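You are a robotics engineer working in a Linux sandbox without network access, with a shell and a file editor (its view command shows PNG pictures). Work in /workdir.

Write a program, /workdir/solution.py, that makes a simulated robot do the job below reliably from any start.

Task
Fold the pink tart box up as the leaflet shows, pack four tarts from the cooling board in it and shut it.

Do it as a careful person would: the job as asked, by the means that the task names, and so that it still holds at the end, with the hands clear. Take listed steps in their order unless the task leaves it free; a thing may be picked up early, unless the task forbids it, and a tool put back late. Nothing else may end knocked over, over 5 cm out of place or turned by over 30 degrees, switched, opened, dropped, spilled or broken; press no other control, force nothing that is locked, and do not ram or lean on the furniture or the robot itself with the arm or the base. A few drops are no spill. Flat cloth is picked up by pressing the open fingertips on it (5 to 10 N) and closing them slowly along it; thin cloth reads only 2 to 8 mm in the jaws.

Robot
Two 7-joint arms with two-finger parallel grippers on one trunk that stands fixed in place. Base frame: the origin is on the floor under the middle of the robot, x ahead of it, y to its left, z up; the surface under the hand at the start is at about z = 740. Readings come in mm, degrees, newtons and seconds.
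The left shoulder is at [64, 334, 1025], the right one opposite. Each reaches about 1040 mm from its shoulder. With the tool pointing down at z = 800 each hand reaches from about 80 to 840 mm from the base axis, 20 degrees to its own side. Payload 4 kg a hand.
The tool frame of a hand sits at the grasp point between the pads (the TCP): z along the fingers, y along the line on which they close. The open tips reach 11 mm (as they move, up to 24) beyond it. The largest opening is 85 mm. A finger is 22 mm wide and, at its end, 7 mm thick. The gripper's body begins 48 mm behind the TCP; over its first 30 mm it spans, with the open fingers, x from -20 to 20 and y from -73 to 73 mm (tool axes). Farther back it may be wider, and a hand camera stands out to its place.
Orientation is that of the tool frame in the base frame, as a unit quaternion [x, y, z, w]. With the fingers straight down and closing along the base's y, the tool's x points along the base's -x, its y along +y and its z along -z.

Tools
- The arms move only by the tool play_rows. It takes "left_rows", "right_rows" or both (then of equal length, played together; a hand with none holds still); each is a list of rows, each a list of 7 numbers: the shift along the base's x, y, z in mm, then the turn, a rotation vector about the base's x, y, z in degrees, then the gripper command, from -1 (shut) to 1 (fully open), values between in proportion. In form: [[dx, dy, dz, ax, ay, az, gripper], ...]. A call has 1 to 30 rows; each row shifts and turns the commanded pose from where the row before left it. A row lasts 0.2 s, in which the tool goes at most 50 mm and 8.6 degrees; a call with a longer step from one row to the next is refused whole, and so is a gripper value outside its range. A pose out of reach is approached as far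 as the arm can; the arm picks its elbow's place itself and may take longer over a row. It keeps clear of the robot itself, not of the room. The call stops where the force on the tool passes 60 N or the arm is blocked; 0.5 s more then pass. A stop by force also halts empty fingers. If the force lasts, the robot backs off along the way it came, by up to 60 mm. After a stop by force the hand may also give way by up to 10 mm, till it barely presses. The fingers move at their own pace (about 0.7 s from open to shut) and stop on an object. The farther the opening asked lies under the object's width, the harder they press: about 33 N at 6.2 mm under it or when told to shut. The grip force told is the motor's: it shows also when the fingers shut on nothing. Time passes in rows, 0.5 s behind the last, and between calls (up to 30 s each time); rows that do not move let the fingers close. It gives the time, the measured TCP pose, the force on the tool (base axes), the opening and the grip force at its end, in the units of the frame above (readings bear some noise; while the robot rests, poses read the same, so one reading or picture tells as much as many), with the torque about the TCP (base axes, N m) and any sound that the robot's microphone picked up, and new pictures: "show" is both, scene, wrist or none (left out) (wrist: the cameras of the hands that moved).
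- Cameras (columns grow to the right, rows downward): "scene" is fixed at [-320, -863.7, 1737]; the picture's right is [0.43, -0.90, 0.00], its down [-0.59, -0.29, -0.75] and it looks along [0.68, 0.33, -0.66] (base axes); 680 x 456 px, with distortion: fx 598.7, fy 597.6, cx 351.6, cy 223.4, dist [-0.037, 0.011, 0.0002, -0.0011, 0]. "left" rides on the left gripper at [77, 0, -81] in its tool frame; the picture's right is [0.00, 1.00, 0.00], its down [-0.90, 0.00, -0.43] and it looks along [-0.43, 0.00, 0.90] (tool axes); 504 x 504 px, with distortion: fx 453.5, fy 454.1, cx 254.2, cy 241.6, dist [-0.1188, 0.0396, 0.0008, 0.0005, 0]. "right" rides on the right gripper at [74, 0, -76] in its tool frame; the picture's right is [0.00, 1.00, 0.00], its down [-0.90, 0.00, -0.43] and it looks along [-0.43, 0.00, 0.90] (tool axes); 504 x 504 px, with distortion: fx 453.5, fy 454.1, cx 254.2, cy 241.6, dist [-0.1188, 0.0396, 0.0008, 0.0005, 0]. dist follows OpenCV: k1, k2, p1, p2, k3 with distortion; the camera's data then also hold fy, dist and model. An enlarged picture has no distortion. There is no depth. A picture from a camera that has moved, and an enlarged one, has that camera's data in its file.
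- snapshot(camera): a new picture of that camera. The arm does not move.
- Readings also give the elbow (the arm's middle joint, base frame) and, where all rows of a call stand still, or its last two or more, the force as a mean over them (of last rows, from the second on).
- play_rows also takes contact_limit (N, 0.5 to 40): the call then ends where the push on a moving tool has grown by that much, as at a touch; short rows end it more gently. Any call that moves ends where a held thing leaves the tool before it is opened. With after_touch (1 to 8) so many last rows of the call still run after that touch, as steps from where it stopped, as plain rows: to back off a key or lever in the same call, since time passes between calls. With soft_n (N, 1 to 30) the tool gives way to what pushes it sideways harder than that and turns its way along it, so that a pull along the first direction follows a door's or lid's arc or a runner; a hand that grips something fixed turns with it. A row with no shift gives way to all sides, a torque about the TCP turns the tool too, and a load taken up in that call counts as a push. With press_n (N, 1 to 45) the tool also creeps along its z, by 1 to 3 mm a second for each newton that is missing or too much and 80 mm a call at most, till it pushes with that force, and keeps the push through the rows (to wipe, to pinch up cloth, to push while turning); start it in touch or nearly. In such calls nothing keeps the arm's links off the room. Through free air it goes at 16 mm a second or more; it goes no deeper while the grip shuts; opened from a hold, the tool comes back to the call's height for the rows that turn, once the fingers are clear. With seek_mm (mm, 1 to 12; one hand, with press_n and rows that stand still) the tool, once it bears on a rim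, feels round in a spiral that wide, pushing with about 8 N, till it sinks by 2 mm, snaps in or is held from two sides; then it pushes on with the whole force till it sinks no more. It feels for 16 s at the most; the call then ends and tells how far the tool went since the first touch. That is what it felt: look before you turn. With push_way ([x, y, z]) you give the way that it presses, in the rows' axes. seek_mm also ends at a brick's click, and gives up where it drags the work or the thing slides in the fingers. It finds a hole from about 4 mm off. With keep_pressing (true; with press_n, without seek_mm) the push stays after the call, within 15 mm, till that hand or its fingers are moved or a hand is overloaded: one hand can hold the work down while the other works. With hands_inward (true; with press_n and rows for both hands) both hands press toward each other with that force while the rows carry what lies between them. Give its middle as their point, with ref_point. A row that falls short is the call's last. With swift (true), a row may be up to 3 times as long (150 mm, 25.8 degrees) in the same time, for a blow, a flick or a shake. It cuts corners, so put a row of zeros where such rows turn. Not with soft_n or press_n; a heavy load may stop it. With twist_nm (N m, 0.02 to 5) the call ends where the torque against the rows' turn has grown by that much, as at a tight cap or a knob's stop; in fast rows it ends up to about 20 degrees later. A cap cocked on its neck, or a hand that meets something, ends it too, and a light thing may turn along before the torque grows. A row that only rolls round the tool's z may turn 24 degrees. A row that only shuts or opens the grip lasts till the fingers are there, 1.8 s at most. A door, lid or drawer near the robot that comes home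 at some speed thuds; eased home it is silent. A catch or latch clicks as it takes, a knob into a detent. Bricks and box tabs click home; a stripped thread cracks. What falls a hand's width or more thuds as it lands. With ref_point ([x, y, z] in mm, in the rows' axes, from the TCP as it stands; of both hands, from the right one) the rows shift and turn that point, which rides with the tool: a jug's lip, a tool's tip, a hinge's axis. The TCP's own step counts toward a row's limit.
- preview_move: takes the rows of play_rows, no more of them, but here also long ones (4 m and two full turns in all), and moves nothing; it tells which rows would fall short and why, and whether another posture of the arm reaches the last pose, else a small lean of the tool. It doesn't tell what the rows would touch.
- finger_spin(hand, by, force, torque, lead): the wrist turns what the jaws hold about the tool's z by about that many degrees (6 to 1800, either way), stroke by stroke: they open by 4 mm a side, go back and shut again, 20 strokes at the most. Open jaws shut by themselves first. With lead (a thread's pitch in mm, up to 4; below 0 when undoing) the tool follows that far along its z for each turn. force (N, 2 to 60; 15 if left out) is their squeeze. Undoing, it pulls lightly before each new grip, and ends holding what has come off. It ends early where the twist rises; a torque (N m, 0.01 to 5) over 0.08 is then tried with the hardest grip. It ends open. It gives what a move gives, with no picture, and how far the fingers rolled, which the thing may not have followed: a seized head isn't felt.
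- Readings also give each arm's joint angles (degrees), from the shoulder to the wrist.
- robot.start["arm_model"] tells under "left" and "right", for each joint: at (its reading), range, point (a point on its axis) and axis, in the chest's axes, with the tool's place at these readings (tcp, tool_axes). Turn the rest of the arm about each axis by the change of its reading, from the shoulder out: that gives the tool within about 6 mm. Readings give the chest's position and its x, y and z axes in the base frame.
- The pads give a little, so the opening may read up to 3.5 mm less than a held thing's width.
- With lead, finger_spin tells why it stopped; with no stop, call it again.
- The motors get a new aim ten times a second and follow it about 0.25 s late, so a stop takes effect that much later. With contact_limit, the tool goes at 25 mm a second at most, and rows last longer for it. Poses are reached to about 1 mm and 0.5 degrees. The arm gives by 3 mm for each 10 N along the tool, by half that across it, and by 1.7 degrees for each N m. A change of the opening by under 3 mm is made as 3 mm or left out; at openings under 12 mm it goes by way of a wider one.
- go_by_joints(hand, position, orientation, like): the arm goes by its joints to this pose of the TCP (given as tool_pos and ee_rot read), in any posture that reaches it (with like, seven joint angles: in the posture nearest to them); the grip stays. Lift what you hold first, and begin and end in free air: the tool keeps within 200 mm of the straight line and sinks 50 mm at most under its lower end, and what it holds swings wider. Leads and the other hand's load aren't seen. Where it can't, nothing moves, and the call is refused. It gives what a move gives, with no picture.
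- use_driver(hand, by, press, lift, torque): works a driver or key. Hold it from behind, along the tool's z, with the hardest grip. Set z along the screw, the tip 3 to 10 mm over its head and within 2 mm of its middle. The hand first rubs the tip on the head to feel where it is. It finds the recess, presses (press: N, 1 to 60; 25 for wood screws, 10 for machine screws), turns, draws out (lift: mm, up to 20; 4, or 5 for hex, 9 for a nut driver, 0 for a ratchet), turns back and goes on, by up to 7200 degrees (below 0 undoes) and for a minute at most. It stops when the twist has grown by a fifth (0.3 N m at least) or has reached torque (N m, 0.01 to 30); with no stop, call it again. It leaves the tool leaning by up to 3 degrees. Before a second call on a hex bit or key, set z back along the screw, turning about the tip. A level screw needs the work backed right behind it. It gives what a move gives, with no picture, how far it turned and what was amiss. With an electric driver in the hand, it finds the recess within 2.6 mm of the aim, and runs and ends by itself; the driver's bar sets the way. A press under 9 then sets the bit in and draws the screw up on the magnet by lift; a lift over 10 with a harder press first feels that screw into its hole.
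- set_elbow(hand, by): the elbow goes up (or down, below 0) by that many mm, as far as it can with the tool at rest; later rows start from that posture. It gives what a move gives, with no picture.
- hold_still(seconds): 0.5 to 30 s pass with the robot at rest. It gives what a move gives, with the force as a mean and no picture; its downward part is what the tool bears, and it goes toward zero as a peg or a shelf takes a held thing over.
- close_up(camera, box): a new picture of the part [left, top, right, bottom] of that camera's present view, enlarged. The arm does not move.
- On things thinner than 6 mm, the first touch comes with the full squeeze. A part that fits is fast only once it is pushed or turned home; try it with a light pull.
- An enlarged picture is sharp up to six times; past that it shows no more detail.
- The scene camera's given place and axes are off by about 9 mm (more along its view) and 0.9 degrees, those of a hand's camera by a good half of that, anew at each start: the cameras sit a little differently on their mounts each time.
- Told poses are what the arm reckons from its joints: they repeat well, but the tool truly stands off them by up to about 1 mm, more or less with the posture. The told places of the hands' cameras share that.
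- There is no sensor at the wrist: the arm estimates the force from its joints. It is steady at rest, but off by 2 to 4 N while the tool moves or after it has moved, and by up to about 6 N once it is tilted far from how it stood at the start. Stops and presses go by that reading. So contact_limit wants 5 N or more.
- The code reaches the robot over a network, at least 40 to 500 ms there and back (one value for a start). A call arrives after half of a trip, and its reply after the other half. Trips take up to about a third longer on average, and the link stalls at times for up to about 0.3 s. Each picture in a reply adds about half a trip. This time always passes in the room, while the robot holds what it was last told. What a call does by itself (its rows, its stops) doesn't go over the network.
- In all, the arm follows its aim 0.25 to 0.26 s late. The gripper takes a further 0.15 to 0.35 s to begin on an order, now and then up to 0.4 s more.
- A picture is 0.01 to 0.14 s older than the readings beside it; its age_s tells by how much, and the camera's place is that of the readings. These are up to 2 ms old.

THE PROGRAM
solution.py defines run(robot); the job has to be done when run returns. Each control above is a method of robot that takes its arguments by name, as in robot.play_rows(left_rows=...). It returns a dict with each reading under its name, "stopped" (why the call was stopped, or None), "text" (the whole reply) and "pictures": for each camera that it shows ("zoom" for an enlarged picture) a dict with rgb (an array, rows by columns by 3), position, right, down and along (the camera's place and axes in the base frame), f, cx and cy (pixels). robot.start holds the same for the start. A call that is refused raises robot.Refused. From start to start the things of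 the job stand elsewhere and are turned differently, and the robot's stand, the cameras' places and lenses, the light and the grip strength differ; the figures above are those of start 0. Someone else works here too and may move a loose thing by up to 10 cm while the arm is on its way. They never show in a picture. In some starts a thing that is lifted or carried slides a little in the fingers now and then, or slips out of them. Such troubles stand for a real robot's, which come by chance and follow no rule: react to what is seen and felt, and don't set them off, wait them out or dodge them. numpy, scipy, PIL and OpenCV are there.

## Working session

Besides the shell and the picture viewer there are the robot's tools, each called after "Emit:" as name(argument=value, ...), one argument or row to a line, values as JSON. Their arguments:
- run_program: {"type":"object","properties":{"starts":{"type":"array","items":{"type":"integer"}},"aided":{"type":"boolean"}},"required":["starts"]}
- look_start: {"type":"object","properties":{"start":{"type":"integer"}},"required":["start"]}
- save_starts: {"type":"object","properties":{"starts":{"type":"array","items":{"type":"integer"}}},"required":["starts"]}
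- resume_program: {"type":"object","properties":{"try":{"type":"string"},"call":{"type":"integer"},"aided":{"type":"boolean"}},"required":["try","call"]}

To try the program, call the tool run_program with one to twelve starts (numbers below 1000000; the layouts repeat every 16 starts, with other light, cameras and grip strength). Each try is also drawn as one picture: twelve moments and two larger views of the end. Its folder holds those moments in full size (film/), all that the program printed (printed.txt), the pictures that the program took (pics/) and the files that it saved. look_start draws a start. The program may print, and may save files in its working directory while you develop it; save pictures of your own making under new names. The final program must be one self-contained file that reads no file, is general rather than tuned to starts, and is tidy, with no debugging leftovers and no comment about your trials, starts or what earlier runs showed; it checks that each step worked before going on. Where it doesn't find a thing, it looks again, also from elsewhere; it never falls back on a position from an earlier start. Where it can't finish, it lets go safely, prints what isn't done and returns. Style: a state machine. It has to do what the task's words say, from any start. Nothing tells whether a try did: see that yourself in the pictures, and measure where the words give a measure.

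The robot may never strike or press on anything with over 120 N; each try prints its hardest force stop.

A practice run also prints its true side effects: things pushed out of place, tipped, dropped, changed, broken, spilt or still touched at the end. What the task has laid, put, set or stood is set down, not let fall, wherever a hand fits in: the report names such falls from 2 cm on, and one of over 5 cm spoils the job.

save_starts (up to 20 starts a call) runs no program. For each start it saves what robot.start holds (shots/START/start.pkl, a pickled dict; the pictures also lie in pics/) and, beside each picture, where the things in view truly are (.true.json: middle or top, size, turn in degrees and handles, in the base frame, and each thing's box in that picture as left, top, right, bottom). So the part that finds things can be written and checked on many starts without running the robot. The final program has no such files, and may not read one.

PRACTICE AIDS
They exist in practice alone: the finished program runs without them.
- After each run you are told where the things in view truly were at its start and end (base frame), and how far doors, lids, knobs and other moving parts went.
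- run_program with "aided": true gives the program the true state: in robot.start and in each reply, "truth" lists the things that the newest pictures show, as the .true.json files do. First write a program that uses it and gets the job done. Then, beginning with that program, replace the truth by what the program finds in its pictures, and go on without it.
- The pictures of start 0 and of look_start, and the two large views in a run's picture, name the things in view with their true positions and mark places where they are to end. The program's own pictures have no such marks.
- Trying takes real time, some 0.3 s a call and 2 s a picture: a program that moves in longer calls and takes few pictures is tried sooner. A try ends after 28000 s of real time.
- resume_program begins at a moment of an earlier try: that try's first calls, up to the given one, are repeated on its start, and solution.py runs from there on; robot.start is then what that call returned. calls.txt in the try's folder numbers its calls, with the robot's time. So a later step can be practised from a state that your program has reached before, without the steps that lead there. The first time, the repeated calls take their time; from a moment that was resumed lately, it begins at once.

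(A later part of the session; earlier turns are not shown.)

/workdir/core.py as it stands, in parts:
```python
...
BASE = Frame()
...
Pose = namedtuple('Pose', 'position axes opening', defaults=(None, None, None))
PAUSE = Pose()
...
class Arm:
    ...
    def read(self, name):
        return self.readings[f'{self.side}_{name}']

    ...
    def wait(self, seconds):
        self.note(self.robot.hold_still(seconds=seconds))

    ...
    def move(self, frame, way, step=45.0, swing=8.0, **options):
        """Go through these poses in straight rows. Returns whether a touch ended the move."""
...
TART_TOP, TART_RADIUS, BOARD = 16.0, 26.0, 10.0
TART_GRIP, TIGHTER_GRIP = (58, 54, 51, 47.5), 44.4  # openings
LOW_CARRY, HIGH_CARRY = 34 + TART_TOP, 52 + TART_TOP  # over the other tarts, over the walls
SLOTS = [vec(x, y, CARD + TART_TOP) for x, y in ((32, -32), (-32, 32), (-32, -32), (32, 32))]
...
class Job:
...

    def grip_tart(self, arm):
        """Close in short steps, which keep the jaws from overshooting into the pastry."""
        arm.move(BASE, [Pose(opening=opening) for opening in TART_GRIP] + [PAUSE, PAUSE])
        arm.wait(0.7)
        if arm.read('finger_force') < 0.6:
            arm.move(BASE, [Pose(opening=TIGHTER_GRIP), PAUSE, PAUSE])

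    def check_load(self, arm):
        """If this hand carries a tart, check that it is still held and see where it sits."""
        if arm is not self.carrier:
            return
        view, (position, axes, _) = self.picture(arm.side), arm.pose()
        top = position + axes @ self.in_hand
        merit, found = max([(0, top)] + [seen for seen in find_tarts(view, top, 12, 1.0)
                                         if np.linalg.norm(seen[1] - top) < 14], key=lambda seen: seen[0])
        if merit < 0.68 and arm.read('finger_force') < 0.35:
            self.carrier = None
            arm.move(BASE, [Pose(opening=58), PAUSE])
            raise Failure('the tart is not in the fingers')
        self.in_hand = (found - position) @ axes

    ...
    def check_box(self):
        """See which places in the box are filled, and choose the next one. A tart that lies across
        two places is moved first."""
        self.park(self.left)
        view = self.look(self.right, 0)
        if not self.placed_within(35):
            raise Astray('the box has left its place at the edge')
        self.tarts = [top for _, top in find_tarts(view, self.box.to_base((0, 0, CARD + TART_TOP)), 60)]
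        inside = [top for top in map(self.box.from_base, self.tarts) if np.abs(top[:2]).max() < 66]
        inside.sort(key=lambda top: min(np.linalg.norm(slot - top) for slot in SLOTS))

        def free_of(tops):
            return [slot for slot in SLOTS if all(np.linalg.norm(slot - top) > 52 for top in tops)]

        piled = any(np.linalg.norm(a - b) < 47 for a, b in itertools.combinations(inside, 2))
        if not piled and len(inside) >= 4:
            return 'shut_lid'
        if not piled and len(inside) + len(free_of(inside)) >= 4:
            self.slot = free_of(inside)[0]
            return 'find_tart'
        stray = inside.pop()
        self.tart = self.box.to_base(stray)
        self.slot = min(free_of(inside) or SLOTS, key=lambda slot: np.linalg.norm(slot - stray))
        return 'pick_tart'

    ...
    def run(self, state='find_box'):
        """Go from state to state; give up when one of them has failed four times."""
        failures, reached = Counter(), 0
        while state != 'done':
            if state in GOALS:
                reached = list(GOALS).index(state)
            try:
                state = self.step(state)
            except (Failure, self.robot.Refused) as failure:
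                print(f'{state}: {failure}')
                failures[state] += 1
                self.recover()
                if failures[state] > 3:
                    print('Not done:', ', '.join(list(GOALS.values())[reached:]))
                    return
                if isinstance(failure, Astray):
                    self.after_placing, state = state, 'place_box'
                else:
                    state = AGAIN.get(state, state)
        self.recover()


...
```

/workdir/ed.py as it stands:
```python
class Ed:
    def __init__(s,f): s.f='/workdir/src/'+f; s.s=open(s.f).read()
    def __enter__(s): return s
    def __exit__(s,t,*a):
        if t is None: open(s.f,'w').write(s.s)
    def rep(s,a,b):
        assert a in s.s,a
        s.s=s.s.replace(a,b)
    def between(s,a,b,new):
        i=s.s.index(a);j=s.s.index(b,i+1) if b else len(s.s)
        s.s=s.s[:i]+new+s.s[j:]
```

```bash
cd /workdir && cp -r src src_088 && grep -n "def __init__(self, robot):" -A22 src/e_job.py; sed -n 940,975p solution.py; grep -ln "TIGHTER_GRIP\|\*pushes, heights" src/*.py; grep -n "tool(\|heights\|tools" src/*.py | grep -n "heights\|tools"
```

```text
83:    def __init__(self, robot):
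84-        self.robot, self.readings = robot, dict(robot.start)
85-        self.left = Arm(robot, self.readings, 'left', self.check_load)
86-        self.right = Arm(robot, self.readings, 'right', self.check_load)
87-        self.left.other, self.right.other = self.right, self.left
88-        self.sight = Sight(740.0)
89-        self.state = self.sight.state
90-        self.table = None
91-        self.after_placing, self.rubs = 'calibrate', Counter()
92-        self.board = self.tart = self.slot = self.carrier = self.source = self.in_hand = None
93-        self.tarts = []
94-
95-    @property
96-    def box(self):
97-        return self.sight.box
98-
99-    # ---- looking
100-
101-    def picture(self, camera):
102-        picture = self.robot.snapshot(camera=camera)['pictures'][camera]
103-        view = View(camera, picture, [corners for arm in (self.left, self.right)
104-                                      for corners in arm.outline(whole=arm.side != camera)])
105-        view.mount(self.state)
    def plan(self):
        """The first of the two pushes that together come nearest to the goal."""
        middle, yaw = self.place
        spin, options = np.exp(1j * yaw), []
        for (point, normal, height), slant in itertools.product(self.handles, (-25, 0, 25)):
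            point, direction = point - self.CENTRE, normal * np.exp(1j * np.radians(slant))
            axes = self.tool_for(middle + point * spin, direction * spin)
            if axes is not None:
                options.append((point, normal, direction, height, axes, abs(slant)))
        if not options:
            raise Failure('the box is out of reach')
        *pushes, heights, tools, slants = (np.array(part) for part in zip(*options))
        middles, yaws, safe = (part[0] for part in self.outcomes(
            np.array([middle]), np.array([yaw]), *pushes, self.STEP))
        misses = np.where(safe, self.miss(middles, yaws), np.inf)
        costs = misses.copy()
        which, when = np.nonzero(safe & (np.arange(self.STEPS) % 4 == 3))
        if len(which):
            *places, fine = self.outcomes(middles[which, when], yaws[which, when], *pushes, 2 * self.STEP)
            later = np.where(fine, self.miss(*places), np.inf).min((1, 2))
            costs[which, when] = np.minimum(costs[which, when], later + 4 + 0.12 * misses[which, when])
        costs += 0.03 * slants[:, None]
        best, steps = np.unravel_index(costs.argmin(), costs.shape)
        if not safe[best, steps]:
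            raise Failure('no push is free')
        point, _, direction, height, axes, _ = options[best]
        slant = np.angle(direction / options[best][1])
        front = 11 * (axes[2, 2] < -0.999) + max(height, 2) * np.hypot(*axes[:2, 2]) / -axes[2, 2]
        start = middle + (point - direction * (self.RUN_UP + front + 8 * abs(np.tan(slant)))) * spin
        origin = middles[best, steps] - self.CENTRE * np.exp(1j * yaws[best, steps])
        return Push(vec(start.real, start.imag, 0), heading(np.degrees(np.angle(direction * spin))),
                    self.RUN_UP + (steps + 1) * self.STEP, axes,
                    (vec(origin.real, origin.imag, 0), np.degrees(yaws[best, steps])))


# --------------------------------------------------------------------------------- the job
src/d_push.py
src/e_job.py
1:src/a_base.py:11:import itertools
2:src/b_sight.py:222:        choices = [expected, *itertools.product(*ranges.values())]
5:src/c_arm.py:167:        leans = itertools.product(np.arange(tilts[1], tilts[2] + 1, 2),
7:src/c_arm.py:312:        return [np.array(list(itertools.product(*box)), float) @ axes.T + position for box in boxes]
9:src/d_push.py:112:        for (point, normal, height), slant in itertools.product(self.handles, (-25, 0, 25)):
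10:src/d_push.py:119:        *pushes, heights, tools, slants = (np.array(part) for part in zip(*options))
13:src/e_job.py:116:        leans = itertools.product(range(0, 61, 5), roll * np.linspace(0, 1, 5))
16:src/e_job.py:555:        for arm, aside in itertools.product((self.right, self.left), range(-75, 91, 15)):
20:src/e_job.py:814:        piled = any(np.linalg.norm(a - b) < 47 for a, b in itertools.combinations(inside, 2))
```

```bash
cd /workdir && cat > /tmp/e.py <<'EOF'
import sys; sys.path.insert(0,'/workdir')
from ed import Ed
with Ed('d_push.py') as e:
    e.rep("*pushes, heights, tools, slants =", "*pushes, _, _, slants =")
with Ed('e_job.py') as e:
    e.rep("TART_GRIP, TIGHTER_GRIP = (58, 54, 51, 47.5), 44.4  # openings",
          "TART_GRIP = (58, 54, 51, 47.5)  # openings; the last one holds a tart without denting it")
    e.between('    def grip_tart(self, arm):', '    def check_load(self, arm):', '''    def grip_tart(self, arm):
        """Close in short steps, to spare the pastry, and wait until the jaws have come to rest."""
        arm.move(BASE, [Pose(opening=opening) for opening in TART_GRIP] + [PAUSE, PAUSE])
        for _ in range(4):
            before = arm.read('width')
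            arm.wait(0.7)
            if abs(arm.read('width') - before) < 0.7:
                return

''')
    e.rep("        self.tarts = []\n\n    @property", "        self.tarts, self.packed = [], 0\n\n    @property")
    e.rep("""        inside.sort(key=lambda top: min(np.linalg.norm(slot - top) for slot in SLOTS))
""", """        inside.sort(key=lambda top: min(np.linalg.norm(slot - top) for slot in SLOTS))
        self.packed = len(inside)
""")
    e.rep('"""Go from state to state; give up when one of them has failed four times."""',
          '"""Go from state to state; give up when one of them fails four times with no tart gained."""')
    e.rep("failures[state] += 1", "failures[state, self.packed] += 1")
    e.rep("if failures[state] > 3:", "if failures[state, self.packed] > 3:")
EOF
python /tmp/e.py && python -c "import dv" && cp core.py solution.py && diff good_088.py solution.py; python -m pyflakes solution.py 2>&1 | head; awk 'length>108' solution.py | wc -l
```

```text
951c951
<         *pushes, heights, tools, slants = (np.array(part) for part in zip(*options))
---
>         *pushes, _, _, slants = (np.array(part) for part in zip(*options))
999c999
< TART_GRIP, TIGHTER_GRIP = (58, 54, 51, 47.5), 44.4  # openings
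---
> TART_GRIP = (58, 54, 51, 47.5)  # openings; the last one holds a tart without denting it
1065c1065
<         self.tarts = []
---
>         self.tarts, self.packed = [], 0
1571c1571
<         """Close in short steps, which keep the jaws from overshooting into the pastry."""
---
>         """Close in short steps, to spare the pastry, and wait until the jaws have come to rest."""
1573,1575c1573,1577
<         arm.wait(0.7)
<         if arm.read('finger_force') < 0.6:
<             arm.move(BASE, [Pose(opening=TIGHTER_GRIP), PAUSE, PAUSE])
---
>         for _ in range(4):
>             before = arm.read('width')
>             arm.wait(0.7)
>             if abs(arm.read('width') - before) < 0.7:
>                 return
1781a1784
>         self.packed = len(inside)
1943c1946
<         """Go from state to state; give up when one of them has failed four times."""
---
>         """Go from state to state; give up when one of them fails four times with no tart gained."""
1952c1955
<                 failures[state] += 1
---
>                 failures[state, self.packed] += 1
1954c1957
<                 if failures[state] > 3:
---
>                 if failures[state, self.packed] > 3:
python3.13: No module named pyflakes
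0
```

Emit:
run_program(
  starts=[232,233,234,235,236,237,238,239,240,241,242,243],
)

```text
start 232: the program ran to its end; ended at 1038 s after 590 calls; force stops 1, the hardest at 60 N; side effects: none; picture: runs/097_start232/film.png
truly, at the start (base frame, mm): pink tart box middle [576.0, -472.0, 741.0], turned 136.0 degrees; tart middle [826.0, -357.0, 759.0], turned 78.0 degrees; pink tart box inside top [574.0, -474.0, 743.0], turned 136.0 degrees; tart middle [881.0, -419.0, 759.0], turned 41.0 degrees; tart middle [772.0, -294.0, 759.0], turned 115.0 degrees; tart middle [717.0, -232.0, 759.0], turned 152.0 degrees; pink tart box right back ear middle [434.0, -478.0, 741.0], turned to 0.0 degrees (shut 90.0, open 0.0); pink tart box right lid wing middle [370.0, -558.0, 741.0], turned to 0.0 degrees (shut 90.0, open 0.0); pink tart box back wall middle [504.0, -547.0, 741.0], turned to -0.0 degrees (shut 90.0, open 0.0); pink tart box right side middle [505.0, -404.0, 741.0], turned to 0.0 degrees (shut 90.0, open 0.0); pink tart box lid middle [436.0, -617.0, 741.0], turned to 0.0 degrees (shut 90.0, open 0.0); crate end middle [287.0, -731.0, 810.0], turned -135.0 degrees; pink tart box lid flap middle [371.0, -685.0, 741.0], turned to 0.0 degrees (shut 90.0, open 0.0); pink tart box left lid wing middle [498.0, -681.0, 741.0], turned to 0.0 degrees (shut 90.0, open 0.0); pink tart box left back ear middle [575.0, -614.0, 741.0], turned to 0.0 degrees (shut 90.0, open 0.0); pink tart box right front ear middle [578.0, -328.0, 741.0], turned to -0.0 degrees (shut 90.0, open 0.0)
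truly, at the end (base frame, mm): pink tart box middle [509.0, -331.0, 741.0], turned 135.0 degrees; pink tart box inside top [508.0, -332.0, 743.0], turned 135.0 degrees; pink tart box right side middle [455.0, -276.0, 763.0], turned to 90.2 degrees (shut 90.0, open 0.0); pink tart box right lid wing middle [456.0, -283.0, 768.0], turned to 94.4 degrees (shut 90.0, open 0.0); pink tart box wall top middle [565.0, -276.0, 785.0], turned to 81.8 degrees (shut 90.0, open 0.0); pink tart box lid flap middle [559.0, -281.0, 767.0], turned to 86.3 degrees (shut 90.0, open 0.0); pink tart box inner wall middle [562.0, -278.0, 764.0], turned to 97.2 degrees (shut 90.0, open 0.0); pink tart box front wall middle [567.0, -273.0, 763.0], turned to 89.4 degrees (shut 90.0, open 0.0); pink tart box lid middle [504.0, -336.0, 784.0], turned to 93.2 degrees (shut 90.0, open 0.0); pink tart box back wall middle [450.0, -389.0, 763.0], turned to 87.1 degrees (shut 90.0, open 0.0); pink tart box left back ear middle [490.0, -423.0, 763.0], turned to 89.3 degrees (shut 90.0, open 0.0); crate end middle [287.0, -731.0, 810.0], turned -135.0 degrees; pink tart box left lid wing middle [555.0, -384.0, 768.0], turned to 95.7 degrees (shut 90.0, open 0.0); pink tart box left side middle [563.0, -385.0, 763.0], turned to 89.8 degrees (shut 90.0, open 0.0); crate end middle [260.0, -758.0, 810.0], turned -135.0 degrees; cross divider middle [233.0, -785.0, 781.0], turned -135.0 degrees
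truly, parts that move: pink tart box right back ear turns from 90 (shut) to 0 (open) degrees: 0 at the start, -62.6 to 156.4 on the way, 89.4 at the end; pink tart box right lid wing turns from 90 (shut) to 0 (open) degrees: 0 at the start, 0 to 160.4 on the way, 94.4 at the end; pink tart box back wall turns from 90 (shut) to 0 (open) degrees: -0 at the start, -0 to 90.6 on the way, 87.1 at the end; pink tart box right side turns from 90 (shut) to 0 (open) degrees: 0 at the start, 0 to 155.9 on the way, 90.2 at the end; pink tart box lid turns from 90 (shut) to 0 (open) degrees: 0 at the start, -2.4 to 93.2 on the way, 93.2 at the end; pink tart box lid flap turns from 90 (shut) to 0 (open) degrees: 0 at the start, 0 to 106.8 on the way, 86.3 at the end; pink tart box left lid wing turns from 90 (shut) to 0 (open) degrees: 0 at the start, 0 to 163.3 on the way, 95.7 at the end; pink tart box left back ear turns from 90 (shut) to 0 (open) degrees: 0 at the start, -67.4 to 159.6 on the way, 89.3 at the end
fold_right_side: the left arm stopped: stopped in row 3 (right hand): the force on the tool passed its limit at 60 N (the readings are from after the stop); the commanded pose is now the measured one
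fold_left_side: the box has left its place at the edge

start 233: the program ran to its end; ended at 1045 s after 535 calls; force stops 0; side effects: none; picture: runs/097_start233/film.png
truly, at the start (base frame, mm): pink tart box middle [602.0, -534.0, 741.0], turned 83.0 degrees; tart middle [844.0, -305.0, 759.0], turned -88.0 degrees; pink tart box inside top [601.0, -534.0, 743.0], turned 83.0 degrees; tart middle [792.0, -147.0, 759.0], turned -162.0 degrees; tart middle [818.0, -226.0, 759.0], turned -125.0 degrees; tart middle [870.0, -383.0, 759.0], turned -51.0 degrees; pink tart box left lid wing middle [389.0, -597.0, 741.0], turned to 0.0 degrees (shut 90.0, open 0.0); pink tart box lid middle [403.0, -509.0, 741.0], turned to 0.0 degrees (shut 90.0, open 0.0); pink tart box left back ear middle [488.0, -619.0, 741.0], turned to 0.0 degrees (shut 90.0, open 0.0); pink tart box back wall middle [500.0, -521.0, 741.0], turned to -0.0 degrees (shut 90.0, open 0.0); crate end middle [322.0, -767.0, 810.0], turned -135.0 degrees; pink tart box lid flap middle [310.0, -498.0, 741.0], turned to 0.0 degrees (shut 90.0, open 0.0); pink tart box right lid wing middle [411.0, -421.0, 741.0], turned to 0.0 degrees (shut 90.0, open 0.0); pink tart box right back ear middle [513.0, -424.0, 741.0], turned to 0.0 degrees (shut 90.0, open 0.0); crate end middle [296.0, -793.0, 810.0], turned -135.0 degrees; pink tart box left side middle [590.0, -632.0, 741.0], turned to 0.0 degrees (shut 90.0, open 0.0)
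truly, at the end (base frame, mm): pink tart box middle [560.0, -349.0, 741.0], turned 135.0 degrees; pink tart box inside top [559.0, -350.0, 743.0], turned 135.0 degrees; pink tart box right side middle [506.0, -295.0, 763.0], turned to 90.0 degrees (shut 90.0, open 0.0); pink tart box right lid wing middle [507.0, -302.0, 767.0], turned to 94.9 degrees (shut 90.0, open 0.0); pink tart box wall top middle [615.0, -293.0, 785.0], turned to 83.2 degrees (shut 90.0, open 0.0); pink tart box lid flap middle [610.0, -299.0, 765.0], turned to 85.7 degrees (shut 90.0, open 0.0); pink tart box right back ear middle [468.0, -368.0, 763.0], turned to 89.3 degrees (shut 90.0, open 0.0); pink tart box inner wall middle [613.0, -295.0, 764.0], turned to 95.8 degrees (shut 90.0, open 0.0); pink tart box front wall middle [618.0, -290.0, 763.0], turned to 89.3 degrees (shut 90.0, open 0.0); pink tart box lid middle [555.0, -354.0, 783.0], turned to 93.9 degrees (shut 90.0, open 0.0); pink tart box back wall middle [502.0, -407.0, 763.0], turned to 87.1 degrees (shut 90.0, open 0.0); pink tart box left back ear middle [542.0, -441.0, 763.0], turned to 89.3 degrees (shut 90.0, open 0.0); pink tart box left lid wing middle [607.0, -401.0, 767.0], turned to 96.0 degrees (shut 90.0, open 0.0); crate end middle [322.0, -767.0, 810.0], turned -135.0 degrees; pink tart box left side middle [615.0, -402.0, 763.0], turned to 89.8 degrees (shut 90.0, open 0.0); crate end middle [296.0, -793.0, 810.0], turned -135.0 degrees
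truly, parts that move: pink tart box left lid wing turns from 90 (shut) to 0 (open) degrees: 0 at the start, 0 to 162.4 on the way, 96 at the end; pink tart box lid turns from 90 (shut) to 0 (open) degrees: 0 at the start, -2.5 to 93.9 on the way, 93.9 at the end; pink tart box left back ear turns from 90 (shut) to 0 (open) degrees: 0 at the start, -65.6 to 157.5 on the way, 89.3 at the end; pink tart box back wall turns from 90 (shut) to 0 (open) degrees: -0 at the start, -0.1 to 90.6 on the way, 87.1 at the end; pink tart box lid flap turns from 90 (shut) to 0 (open) degrees: 0 at the start, 0 to 108.2 on the way, 85.7 at the end; pink tart box right lid wing turns from 90 (shut) to 0 (open) degrees: 0 at the start, -0.2 to 160.5 on the way, 94.9 at the end; pink tart box right back ear turns from 90 (shut) to 0 (open) degrees: 0 at the start, -64.4 to 156.2 on the way, 89.3 at the end; pink tart box left side turns from 90 (shut) to 0 (open) degrees: 0 at the start, -0.1 to 156.6 on the way, 89.8 at the end

start 234: the program ran to its end; ended at 1230 s after 740 calls; force stops 0; side effects: none; picture: runs/097_start234/film.png
truly, at the start (base frame, mm): pink tart box middle [564.0, -453.0, 741.0], turned 141.0 degrees; tart middle [765.0, -262.0, 759.0], turned 71.0 degrees; pink tart box inside top [563.0, -454.0, 743.0], turned 141.0 degrees; tart middle [719.0, -193.0, 759.0], turned 108.0 degrees; tart middle [674.0, -124.0, 759.0], turned 145.0 degrees; tart middle [811.0, -331.0, 759.0], turned 34.0 degrees; press base middle [590.0, 428.0, 832.0], turned -45.0 degrees; pink tart box right back ear middle [424.0, -471.0, 741.0], turned to 0.0 degrees (shut 90.0, open 0.0); pink tart box back wall middle [499.0, -533.0, 741.0], turned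 to -0.0 degrees (shut 90.0, open 0.0); pink tart box right lid wing middle [367.0, -556.0, 741.0], turned to 0.0 degrees (shut 90.0, open 0.0); pink tart box lid middle [438.0, -610.0, 741.0], turned to 0.0 degrees (shut 90.0, open 0.0); pink tart box right side middle [488.0, -391.0, 741.0], turned to 0.0 degrees (shut 90.0, open 0.0); pink tart box left back ear middle [576.0, -594.0, 741.0], turned to 0.0 degrees (shut 90.0, open 0.0); pink tart box left lid wing middle [505.0, -667.0, 741.0], turned to 0.0 degrees (shut 90.0, open 0.0); pink tart box lid flap middle [379.0, -682.0, 741.0], turned to 0.0 degrees (shut 90.0, open 0.0); pink tart box left side middle [641.0, -514.0, 741.0], turned to 0.0 degrees (shut 90.0, open 0.0)
truly, at the end (base frame, mm): pink tart box inside top [527.0, -311.0, 743.0], turned 134.0 degrees; pink tart box right side middle [475.0, -255.0, 763.0], turned to 90.0 degrees (shut 90.0, open 0.0); pink tart box right lid wing middle [475.0, -262.0, 766.0], turned to 91.6 degrees (shut 90.0, open 0.0); pink tart box wall top middle [585.0, -255.0, 785.0], turned to 82.5 degrees (shut 90.0, open 0.0); pink tart box right back ear middle [436.0, -327.0, 763.0], turned to 89.4 degrees (shut 90.0, open 0.0); pink tart box inner wall middle [582.0, -257.0, 764.0], turned to 96.5 degrees (shut 90.0, open 0.0); pink tart box lid flap middle [579.0, -261.0, 763.0], turned to 85.0 degrees (shut 90.0, open 0.0); pink tart box front wall middle [587.0, -253.0, 763.0], turned to 89.4 degrees (shut 90.0, open 0.0); pink tart box lid middle [523.0, -315.0, 782.0], turned to 94.5 degrees (shut 90.0, open 0.0); pink tart box back wall middle [469.0, -367.0, 763.0], turned to 87.2 degrees (shut 90.0, open 0.0); pink tart box left lid wing middle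 [574.0, -363.0, 766.0], turned to 95.6 degrees (shut 90.0, open 0.0); pink tart box left side middle [582.0, -364.0, 763.0], turned to 89.8 degrees (shut 90.0, open 0.0); crate end middle [287.0, -731.0, 810.0], turned -135.0 degrees; crate end middle [260.0, -758.0, 810.0], turned -135.0 degrees; juice strainer middle [675.0, 152.0, 753.0], turned -45.0 degrees; cooling board middle [742.0, -227.0, 745.0], turned 34.0 degrees
truly, parts that move: pink tart box right back ear turns from 90 (shut) to 0 (open) degrees: 0 at the start, -67.4 to 154.3 on the way, 89.4 at the end; pink tart box back wall turns from 90 (shut) to 0 (open) degrees: -0 at the start, -0 to 90.6 on the way, 87.2 at the end; pink tart box right lid wing turns from 90 (shut) to 0 (open) degrees: 0 at the start, 0 to 155.8 on the way, 91.6 at the end; pink tart box lid turns from 90 (shut) to 0 (open) degrees: 0 at the start, -2.5 to 94.5 on the way, 94.5 at the end; pink tart box right side turns from 90 (shut) to 0 (open) degrees: 0 at the start, 0 to 157.2 on the way, 90 at the end; pink tart box left back ear turns from 90 (shut) to 0 (open) degrees: 0 at the start, -61.9 to 158.3 on the way, 89.3 at the end; pink tart box left lid wing turns from 90 (shut) to 0 (open) degrees: 0 at the start, 0 to 163.5 on the way, 95.6 at the end; pink tart box lid flap turns from 90 (shut) to 0 (open) degrees: 0 at the start, 0 to 106.4 on the way, 85 at the end
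fold_right_wing: the right wing does not stay folded
fold_right_wing: the right wing does not stay folded

start 235: the program ran to its end; ended at 944 s after 544 calls; force stops 0; side effects: none; picture: runs/097_start235/film.png
truly, at the start (base frame, mm): pink tart box middle [570.0, -336.0, 741.0], turned 132.0 degrees; tart middle [784.0, -108.0, 759.0], turned -164.0 degrees; pink tart box inside top [569.0, -338.0, 743.0], turned 132.0 degrees; tart middle [806.0, -188.0, 759.0], turned -127.0 degrees; tart middle [828.0, -268.0, 759.0], turned -90.0 degrees; tart middle [851.0, -348.0, 759.0], turned -53.0 degrees; juice cup middle [612.0, 216.0, 758.0], turned -45.0 degrees; pink tart box right back ear middle [429.0, -332.0, 741.0], turned to 0.0 degrees (shut 90.0, open 0.0); juice strainer middle [675.0, 152.0, 753.0], turned -45.0 degrees; pink tart box right lid wing middle [359.0, -406.0, 741.0], turned to 0.0 degrees (shut 90.0, open 0.0); pink tart box back wall middle [493.0, -405.0, 741.0], turned to -0.0 degrees (shut 90.0, open 0.0); pink tart box right side middle [505.0, -263.0, 741.0], turned to 0.0 degrees (shut 90.0, open 0.0); pink tart box lid middle [420.0, -470.0, 741.0], turned to 0.0 degrees (shut 90.0, open 0.0); spindle cap middle [735.0, 99.0, 748.0], turned -45.0 degrees; pink tart box right front ear middle [584.0, -193.0, 741.0], turned to -0.0 degrees (shut 90.0, open 0.0); pink tart box left back ear middle [559.0, -478.0, 741.0], turned to 0.0 degrees (shut 90.0, open 0.0)
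truly, at the end (base frame, mm): pink tart box middle [542.0, -298.0, 741.0], turned 135.0 degrees; pink tart box inside top [541.0, -299.0, 743.0], turned 135.0 degrees; pink tart box right side middle [488.0, -243.0, 763.0], turned to 89.7 degrees (shut 90.0, open 0.0); pink tart box right lid wing middle [489.0, -251.0, 767.0], turned to 94.0 degrees (shut 90.0, open 0.0); pink tart box wall top middle [597.0, -242.0, 785.0], turned to 83.6 degrees (shut 90.0, open 0.0); pink tart box right back ear middle [449.0, -316.0, 763.0], turned to 89.3 degrees (shut 90.0, open 0.0); pink tart box lid flap middle [592.0, -248.0, 765.0], turned to 85.9 degrees (shut 90.0, open 0.0); pink tart box inner wall middle [595.0, -245.0, 764.0], turned to 95.4 degrees (shut 90.0, open 0.0); pink tart box front wall middle [600.0, -240.0, 763.0], turned to 89.3 degrees (shut 90.0, open 0.0); pink tart box lid middle [537.0, -303.0, 783.0], turned to 93.7 degrees (shut 90.0, open 0.0); pink tart box back wall middle [483.0, -356.0, 763.0], turned to 87.1 degrees (shut 90.0, open 0.0); pink tart box left back ear middle [523.0, -390.0, 763.0], turned to 89.4 degrees (shut 90.0, open 0.0); pink tart box left lid wing middle [588.0, -351.0, 767.0], turned to 96.3 degrees (shut 90.0, open 0.0); pink tart box left side middle [596.0, -352.0, 763.0], turned to 90.3 degrees (shut 90.0, open 0.0); crate end middle [287.0, -731.0, 810.0], turned -135.0 degrees; juice strainer middle [675.0, 152.0, 753.0], turned -45.0 degrees
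truly, parts that move: pink tart box right back ear turns from 90 (shut) to 0 (open) degrees: 0 at the start, -57 to 156.3 on the way, 89.3 at the end; pink tart box right lid wing turns from 90 (shut) to 0 (open) degrees: 0 at the start, 0 to 159.5 on the way, 94 at the end; pink tart box back wall turns from 90 (shut) to 0 (open) degrees: -0 at the start, -0 to 90.6 on the way, 87.1 at the end; pink tart box right side turns from 90 (shut) to 0 (open) degrees: 0 at the start, 0 to 154.2 on the way, 89.7 at the end; pink tart box lid turns from 90 (shut) to 0 (open) degrees: 0 at the start, -2.4 to 93.7 on the way, 93.7 at the end; pink tart box right front ear turns from 90 (shut) to 0 (open) degrees: -0 at the start, -57.1 to 143.8 on the way, 89.5 at the end; pink tart box left back ear turns from 90 (shut) to 0 (open) degrees: 0 at the start, -66.9 to 157.2 on the way, 89.4 at the end; pink tart box lid flap turns from 90 (shut) to 0 (open) degrees: 0 at the start, 0 to 111.4 on the way, 85.9 at the end

start 236: the program ran to its end; ended at 904 s after 528 calls; force stops 0; side effects: none; picture: runs/097_start236/film.png
truly, at the start (base frame, mm): pink tart box middle [617.0, -430.0, 741.0], turned 94.0 degrees; tart middle [976.0, -312.0, 759.0], turned 48.0 degrees; pink tart box inside top [615.0, -430.0, 743.0], turned 94.0 degrees; tart middle [791.0, -145.0, 759.0], turned 159.0 degrees; tart middle [852.0, -201.0, 759.0], turned 122.0 degrees; tart middle [914.0, -257.0, 759.0], turned 85.0 degrees; pink tart box left back ear middle [522.0, -535.0, 741.0], turned to 0.0 degrees (shut 90.0, open 0.0); pink tart box left side middle [624.0, -528.0, 741.0], turned to 0.0 degrees (shut 90.0, open 0.0); pink tart box back wall middle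 [514.0, -437.0, 741.0], turned to -0.0 degrees (shut 90.0, open 0.0); pink tart box left lid wing middle [420.0, -533.0, 741.0], turned to 0.0 degrees (shut 90.0, open 0.0); crate end middle [393.0, -696.0, 810.0], turned -135.0 degrees; pink tart box lid middle [416.0, -444.0, 741.0], turned to 0.0 degrees (shut 90.0, open 0.0); pink tart box left front ear middle [729.0, -520.0, 741.0], turned to -0.0 degrees (shut 90.0, open 0.0); pink tart box right back ear middle [508.0, -340.0, 741.0], turned to 0.0 degrees (shut 90.0, open 0.0); pink tart box front wall middle [720.0, -423.0, 741.0], turned to -0.0 degrees (shut 90.0, open 0.0); crate end middle [366.0, -723.0, 810.0], turned -135.0 degrees
truly, at the end (base frame, mm): pink tart box middle [584.0, -320.0, 741.0], turned 135.0 degrees; pink tart box inside top [583.0, -321.0, 743.0], turned 135.0 degrees; pink tart box right side middle [530.0, -266.0, 763.0], turned to 90.3 degrees (shut 90.0, open 0.0); pink tart box right lid wing middle [530.0, -273.0, 767.0], turned to 93.3 degrees (shut 90.0, open 0.0); pink tart box wall top middle [639.0, -264.0, 785.0], turned to 82.4 degrees (shut 90.0, open 0.0); pink tart box lid flap middle [633.0, -270.0, 766.0], turned to 86.1 degrees (shut 90.0, open 0.0); pink tart box inner wall middle [637.0, -267.0, 764.0], turned to 96.6 degrees (shut 90.0, open 0.0); pink tart box front wall middle [642.0, -262.0, 763.0], turned to 89.4 degrees (shut 90.0, open 0.0); pink tart box lid middle [579.0, -325.0, 784.0], turned to 93.4 degrees (shut 90.0, open 0.0); pink tart box back wall middle [526.0, -379.0, 763.0], turned to 87.1 degrees (shut 90.0, open 0.0); pink tart box left back ear middle [566.0, -412.0, 763.0], turned to 89.3 degrees (shut 90.0, open 0.0); crate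 end middle [393.0, -696.0, 810.0], turned -135.0 degrees; crate end middle [366.0, -723.0, 810.0], turned -135.0 degrees; pink tart box left lid wing middle [631.0, -373.0, 767.0], turned to 95.4 degrees (shut 90.0, open 0.0); pink tart box left side middle [639.0, -374.0, 763.0], turned to 89.8 degrees (shut 90.0, open 0.0); cross divider middle [339.0, -750.0, 781.0], turned -135.0 degrees
truly, parts that move: pink tart box left back ear turns from 90 (shut) to 0 (open) degrees: 0 at the start, -62.1 to 157.4 on the way, 89.3 at the end; pink tart box left side turns from 90 (shut) to 0 (open) degrees: 0 at the start, -0.1 to 155.6 on the way, 89.8 at the end; pink tart box back wall turns from 90 (shut) to 0 (open) degrees: -0 at the start, -0 to 90.6 on the way, 87.1 at the end; pink tart box left lid wing turns from 90 (shut) to 0 (open) degrees: 0 at the start, 0 to 163.9 on the way, 95.4 at the end; pink tart box lid turns from 90 (shut) to 0 (open) degrees: 0 at the start, -2.5 to 93.4 on the way, 93.4 at the end; pink tart box left front ear turns from 90 (shut) to 0 (open) degrees: -0 at the start, -62.1 to 144.4 on the way, 89.5 at the end; pink tart box right back ear turns from 90 (shut) to 0 (open) degrees: 0 at the start, -55.3 to 155.1 on the way, 89.4 at the end; pink tart box front wall turns from 90 (shut) to 0 (open) degrees: -0 at the start, -0 to 90.7 on the way, 89.4 at the end

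start 237: the program ran to its end; ended at 1022 s after 564 calls; force stops 0; side effects: none; picture: runs/097_start237/film.png
truly, at the start (base frame, mm): pink tart box middle [580.0, -447.0, 741.0], turned 123.0 degrees; tart middle [775.0, -155.0, 759.0], turned 100.0 degrees; pink tart box inside top [578.0, -447.0, 743.0], turned 123.0 degrees; tart middle [848.0, -304.0, 759.0], turned 26.0 degrees; tart middle [812.0, -230.0, 759.0], turned 63.0 degrees; tart middle [739.0, -81.0, 759.0], turned 137.0 degrees; juice cup middle [612.0, 216.0, 758.0], turned -45.0 degrees; juice strainer middle [675.0, 152.0, 753.0], turned -45.0 degrees; pink tart box back wall middle [493.0, -503.0, 741.0], turned to -0.0 degrees (shut 90.0, open 0.0); pink tart box right back ear middle [440.0, -421.0, 741.0], turned to 0.0 degrees (shut 90.0, open 0.0); pink tart box lid middle [411.0, -556.0, 741.0], turned to 0.0 degrees (shut 90.0, open 0.0); pink tart box right lid wing middle [361.0, -484.0, 741.0], turned to 0.0 degrees (shut 90.0, open 0.0); pink tart box left back ear middle [547.0, -585.0, 741.0], turned to 0.0 degrees (shut 90.0, open 0.0); pink tart box right side middle [526.0, -364.0, 741.0], turned to 0.0 degrees (shut 90.0, open 0.0); spindle cap middle [735.0, 99.0, 748.0], turned -45.0 degrees; pink tart box left lid wing middle [457.0, -632.0, 741.0], turned to 0.0 degrees (shut 90.0, open 0.0)
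truly, at the end (base frame, mm): pink tart box middle [523.0, -314.0, 741.0], turned 134.0 degrees; pink tart box inside top [522.0, -315.0, 743.0], turned 134.0 degrees; pink tart box right side middle [470.0, -259.0, 763.0], turned to 90.2 degrees (shut 90.0, open 0.0); pink tart box right lid wing middle [471.0, -266.0, 768.0], turned to 93.8 degrees (shut 90.0, open 0.0); pink tart box wall top middle [579.0, -259.0, 785.0], turned to 83.2 degrees (shut 90.0, open 0.0); pink tart box right back ear middle [431.0, -332.0, 763.0], turned to 89.4 degrees (shut 90.0, open 0.0); pink tart box lid flap middle [574.0, -265.0, 766.0], turned to 86.2 degrees (shut 90.0, open 0.0); pink tart box inner wall middle [577.0, -262.0, 764.0], turned to 95.8 degrees (shut 90.0, open 0.0); pink tart box front wall middle [582.0, -257.0, 763.0], turned to 89.4 degrees (shut 90.0, open 0.0); pink tart box lid middle [518.0, -319.0, 784.0], turned to 93.3 degrees (shut 90.0, open 0.0); pink tart box back wall middle [464.0, -372.0, 763.0], turned to 87.1 degrees (shut 90.0, open 0.0); pink tart box left lid wing middle [569.0, -367.0, 768.0], turned to 96.1 degrees (shut 90.0, open 0.0); pink tart box left side middle [577.0, -369.0, 763.0], turned to 90.2 degrees (shut 90.0, open 0.0); crate end middle [287.0, -731.0, 810.0], turned -135.0 degrees; crate end middle [260.0, -758.0, 810.0], turned -135.0 degrees; juice strainer middle [675.0, 152.0, 753.0], turned -45.0 degrees
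truly, parts that move: pink tart box back wall turns from 90 (shut) to 0 (open) degrees: -0 at the start, -0 to 90.6 on the way, 87.1 at the end; pink tart box right back ear turns from 90 (shut) to 0 (open) degrees: 0 at the start, -62.9 to 155.6 on the way, 89.4 at the end; pink tart box lid turns from 90 (shut) to 0 (open) degrees: 0 at the start, -2.4 to 93.3 on the way, 93.3 at the end; pink tart box right lid wing turns from 90 (shut) to 0 (open) degrees: 0 at the start, 0 to 160.1 on the way, 93.8 at the end; pink tart box left back ear turns from 90 (shut) to 0 (open) degrees: 0 at the start, -68.1 to 158.4 on the way, 89.4 at the end; pink tart box right side turns from 90 (shut) to 0 (open) degrees: 0 at the start, 0 to 155.7 on the way, 90.2 at the end; pink tart box left lid wing turns from 90 (shut) to 0 (open) degrees: 0 at the start, 0 to 163.1 on the way, 96.1 at the end; pink tart box left side turns from 90 (shut) to 0 (open) degrees: 0 at the start, -0.1 to 157.6 on the way, 90.2 at the end

start 238: the program ran to its end; ended at 960 s after 555 calls; force stops 0; side effects: none; picture: runs/097_start238/film.png
truly, at the start (base frame, mm): pink tart box middle [633.0, -370.0, 741.0], turned 139.0 degrees; tart middle [720.0, -148.0, 759.0], turned 171.0 degrees; pink tart box inside top [632.0, -371.0, 743.0], turned 139.0 degrees; tart middle [936.0, -274.0, 759.0], turned 60.0 degrees; tart middle [792.0, -190.0, 759.0], turned 134.0 degrees; tart middle [864.0, -232.0, 759.0], turned 97.0 degrees; pink tart box right lid wing middle [432.0, -465.0, 741.0], turned to 0.0 degrees (shut 90.0, open 0.0); pink tart box lid middle [500.0, -522.0, 741.0], turned to 0.0 degrees (shut 90.0, open 0.0); pink tart box back wall middle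 [565.0, -448.0, 741.0], turned to -0.0 degrees (shut 90.0, open 0.0); pink tart box right back ear middle [492.0, -383.0, 741.0], turned to 0.0 degrees (shut 90.0, open 0.0); pink tart box lid flap middle [439.0, -592.0, 741.0], turned to 0.0 degrees (shut 90.0, open 0.0); pink tart box left lid wing middle [565.0, -582.0, 741.0], turned to 0.0 degrees (shut 90.0, open 0.0); pink tart box left back ear middle [639.0, -512.0, 741.0], turned to 0.0 degrees (shut 90.0, open 0.0); pink tart box right side middle [559.0, -305.0, 741.0], turned to 0.0 degrees (shut 90.0, open 0.0); pink tart box left side middle [707.0, -435.0, 741.0], turned to 0.0 degrees (shut 90.0, open 0.0); crate end middle [322.0, -696.0, 810.0], turned -135.0 degrees
truly, at the end (base frame, mm): pink tart box middle [539.0, -301.0, 741.0], turned 135.0 degrees; pink tart box inside top [538.0, -302.0, 743.0], turned 135.0 degrees; pink tart box right side middle [485.0, -247.0, 763.0], turned to 90.1 degrees (shut 90.0, open 0.0); pink tart box right lid wing middle [486.0, -254.0, 769.0], turned to 93.7 degrees (shut 90.0, open 0.0); pink tart box wall top middle [595.0, -245.0, 785.0], turned to 81.7 degrees (shut 90.0, open 0.0); pink tart box lid flap middle [589.0, -251.0, 769.0], turned to 86.9 degrees (shut 90.0, open 0.0); pink tart box right back ear middle [447.0, -320.0, 763.0], turned to 89.3 degrees (shut 90.0, open 0.0); pink tart box inner wall middle [592.0, -248.0, 764.0], turned to 97.3 degrees (shut 90.0, open 0.0); pink tart box front wall middle [597.0, -243.0, 763.0], turned to 89.4 degrees (shut 90.0, open 0.0); pink tart box lid middle [534.0, -306.0, 785.0], turned to 92.5 degrees (shut 90.0, open 0.0); pink tart box back wall middle [481.0, -360.0, 763.0], turned to 87.0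 degrees (shut 90.0, open 0.0); crate end middle [322.0, -696.0, 810.0], turned -135.0 degrees; pink tart box left lid wing middle [586.0, -353.0, 769.0], turned to 95.9 degrees (shut 90.0, open 0.0); pink tart box left side middle [594.0, -355.0, 763.0], turned to 89.8 degrees (shut 90.0, open 0.0); crate end middle [296.0, -723.0, 810.0], turned -135.0 degrees; cross divider middle [269.0, -750.0, 781.0], turned -135.0 degrees
truly, parts that move: pink tart box right lid wing turns from 90 (shut) to 0 (open) degrees: 0 at the start, 0 to 159.5 on the way, 93.7 at the end; pink tart box lid turns from 90 (shut) to 0 (open) degrees: 0 at the start, -2.4 to 92.5 on the way, 92.5 at the end; pink tart box back wall turns from 90 (shut) to 0 (open) degrees: -0 at the start, -0 to 90.6 on the way, 87 at the end; pink tart box right back ear turns from 90 (shut) to 0 (open) degrees: 0 at the start, -60.7 to 158.4 on the way, 89.3 at the end; pink tart box lid flap turns from 90 (shut) to 0 (open) degrees: 0 at the start, 0 to 107.9 on the way, 86.9 at the end; pink tart box left lid wing turns from 90 (shut) to 0 (open) degrees: 0 at the start, 0 to 163.6 on the way, 95.9 at the end; pink tart box left back ear turns from 90 (shut) to 0 (open) degrees: 0 at the start, -68.5 to 158.4 on the way, 89.3 at the end; pink tart box right side turns from 90 (shut) to 0 (open) degrees: 0 at the start, 0 to 155 on the way, 90.1 at the end

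start 239: the program ran to its end; ended at 1077 s after 562 calls; force stops 0; side effects: none; picture: runs/097_start239/film.png
truly, at the start (base frame, mm): pink tart box middle [663.0, 34.0, 741.0], turned -178.0 degrees; tart middle [734.0, 330.0, 759.0], turned 117.0 degrees; pink tart box inside top [663.0, 32.0, 743.0], turned -178.0 degrees; tart middle [570.0, 358.0, 759.0], turned -169.0 degrees; tart middle [816.0, 316.0, 759.0], turned 80.0 degrees; tart middle [652.0, 344.0, 759.0], turned 154.0 degrees; pink tart box right back ear middle [569.0, -73.0, 741.0], turned to 0.0 degrees (shut 90.0, open 0.0); pink tart box right side middle [565.0, 29.0, 741.0], turned to 0.0 degrees (shut 90.0, open 0.0); pink tart box right lid wing middle [583.0, -174.0, 741.0], turned to 0.0 degrees (shut 90.0, open 0.0); pink tart box right front ear middle [560.0, 135.0, 741.0], turned to -0.0 degrees (shut 90.0, open 0.0); pink tart box back wall middle [667.0, -70.0, 741.0], turned to -0.0 degrees (shut 90.0, open 0.0); pink tart box lid middle [671.0, -168.0, 741.0], turned to 0.0 degrees (shut 90.0, open 0.0); spindle cap middle [450.0, 590.0, 748.0], turned 0.0 degrees; pink tart box front wall middle [658.0, 137.0, 741.0], turned to -0.0 degrees (shut 90.0, open 0.0); juice strainer middle [370.0, 585.0, 753.0], turned 0.0 degrees; pink tart box wall top middle [657.0, 162.0, 741.0], turned to 0.0 degrees (shut 90.0, open 0.0)
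truly, at the end (base frame, mm): pink tart box inside top [594.0, 25.0, 743.0], turned 179.0 degrees; pink tart box right side middle [517.0, 27.0, 763.0], turned to 90.1 degrees (shut 90.0, open 0.0); pink tart box right lid wing middle [523.0, 23.0, 767.0], turned to 95.8 degrees (shut 90.0, open 0.0); pink tart box wall top middle [595.0, 105.0, 785.0], turned to 82.1 degrees (shut 90.0, open 0.0); pink tart box lid flap middle [594.0, 97.0, 765.0], turned to 85.9 degrees (shut 90.0, open 0.0); pink tart box inner wall middle [594.0, 101.0, 764.0], turned to 96.8 degrees (shut 90.0, open 0.0); pink tart box front wall middle [595.0, 108.0, 763.0], turned to 89.4 degrees (shut 90.0, open 0.0); pink tart box lid middle [594.0, 19.0, 784.0], turned to 93.6 degrees (shut 90.0, open 0.0); crate end middle [720.0, -314.0, 810.0], turned -90.0 degrees; pink tart box back wall middle [593.0, -56.0, 763.0], turned to 87.1 degrees (shut 90.0, open 0.0); crate end middle [720.0, -352.0, 810.0], turned -90.0 degrees; cross divider middle [720.0, -390.0, 781.0], turned -90.0 degrees; pink tart box left lid wing middle [664.0, 21.0, 767.0], turned to 94.7 degrees (shut 90.0, open 0.0); pink tart box left side middle [670.0, 26.0, 763.0], turned to 89.9 degrees (shut 90.0, open 0.0); cross divider middle [720.0, -428.0, 781.0], turned -90.0 degrees; short board stand middle [720.0, -390.0, 752.0], turned -90.0 degrees
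truly, parts that move: pink tart box right back ear turns from 90 (shut) to 0 (open) degrees: 0 at the start, -66.9 to 156.2 on the way, 89.4 at the end; pink tart box right side turns from 90 (shut) to 0 (open) degrees: 0 at the start, 0 to 157.1 on the way, 90.1 at the end; pink tart box right lid wing turns from 90 (shut) to 0 (open) degrees: 0 at the start, 0 to 162.3 on the way, 95.8 at the end; pink tart box right front ear turns from 90 (shut) to 0 (open) degrees: -0 at the start, -66.9 to 140.9 on the way, 89.6 at the end; pink tart box back wall turns from 90 (shut) to 0 (open) degrees: -0 at the start, -0 to 90.6 on the way, 87.1 at the end; pink tart box lid turns from 90 (shut) to 0 (open) degrees: 0 at the start, -2.3 to 93.6 on the way, 93.6 at the end; pink tart box front wall turns from 90 (shut) to 0 (open) degrees: -0 at the start, -0 to 90.7 on the way, 89.4 at the end; pink tart box wall top turns from 90 (shut) to 0 (open) degrees: 0 at the start, 0 to 98.2 on the way, 82.1 at the end

start 240: the program ran to its end; ended at 874 s after 531 calls; force stops 0; side effects: none; picture: runs/097_start240/film.png
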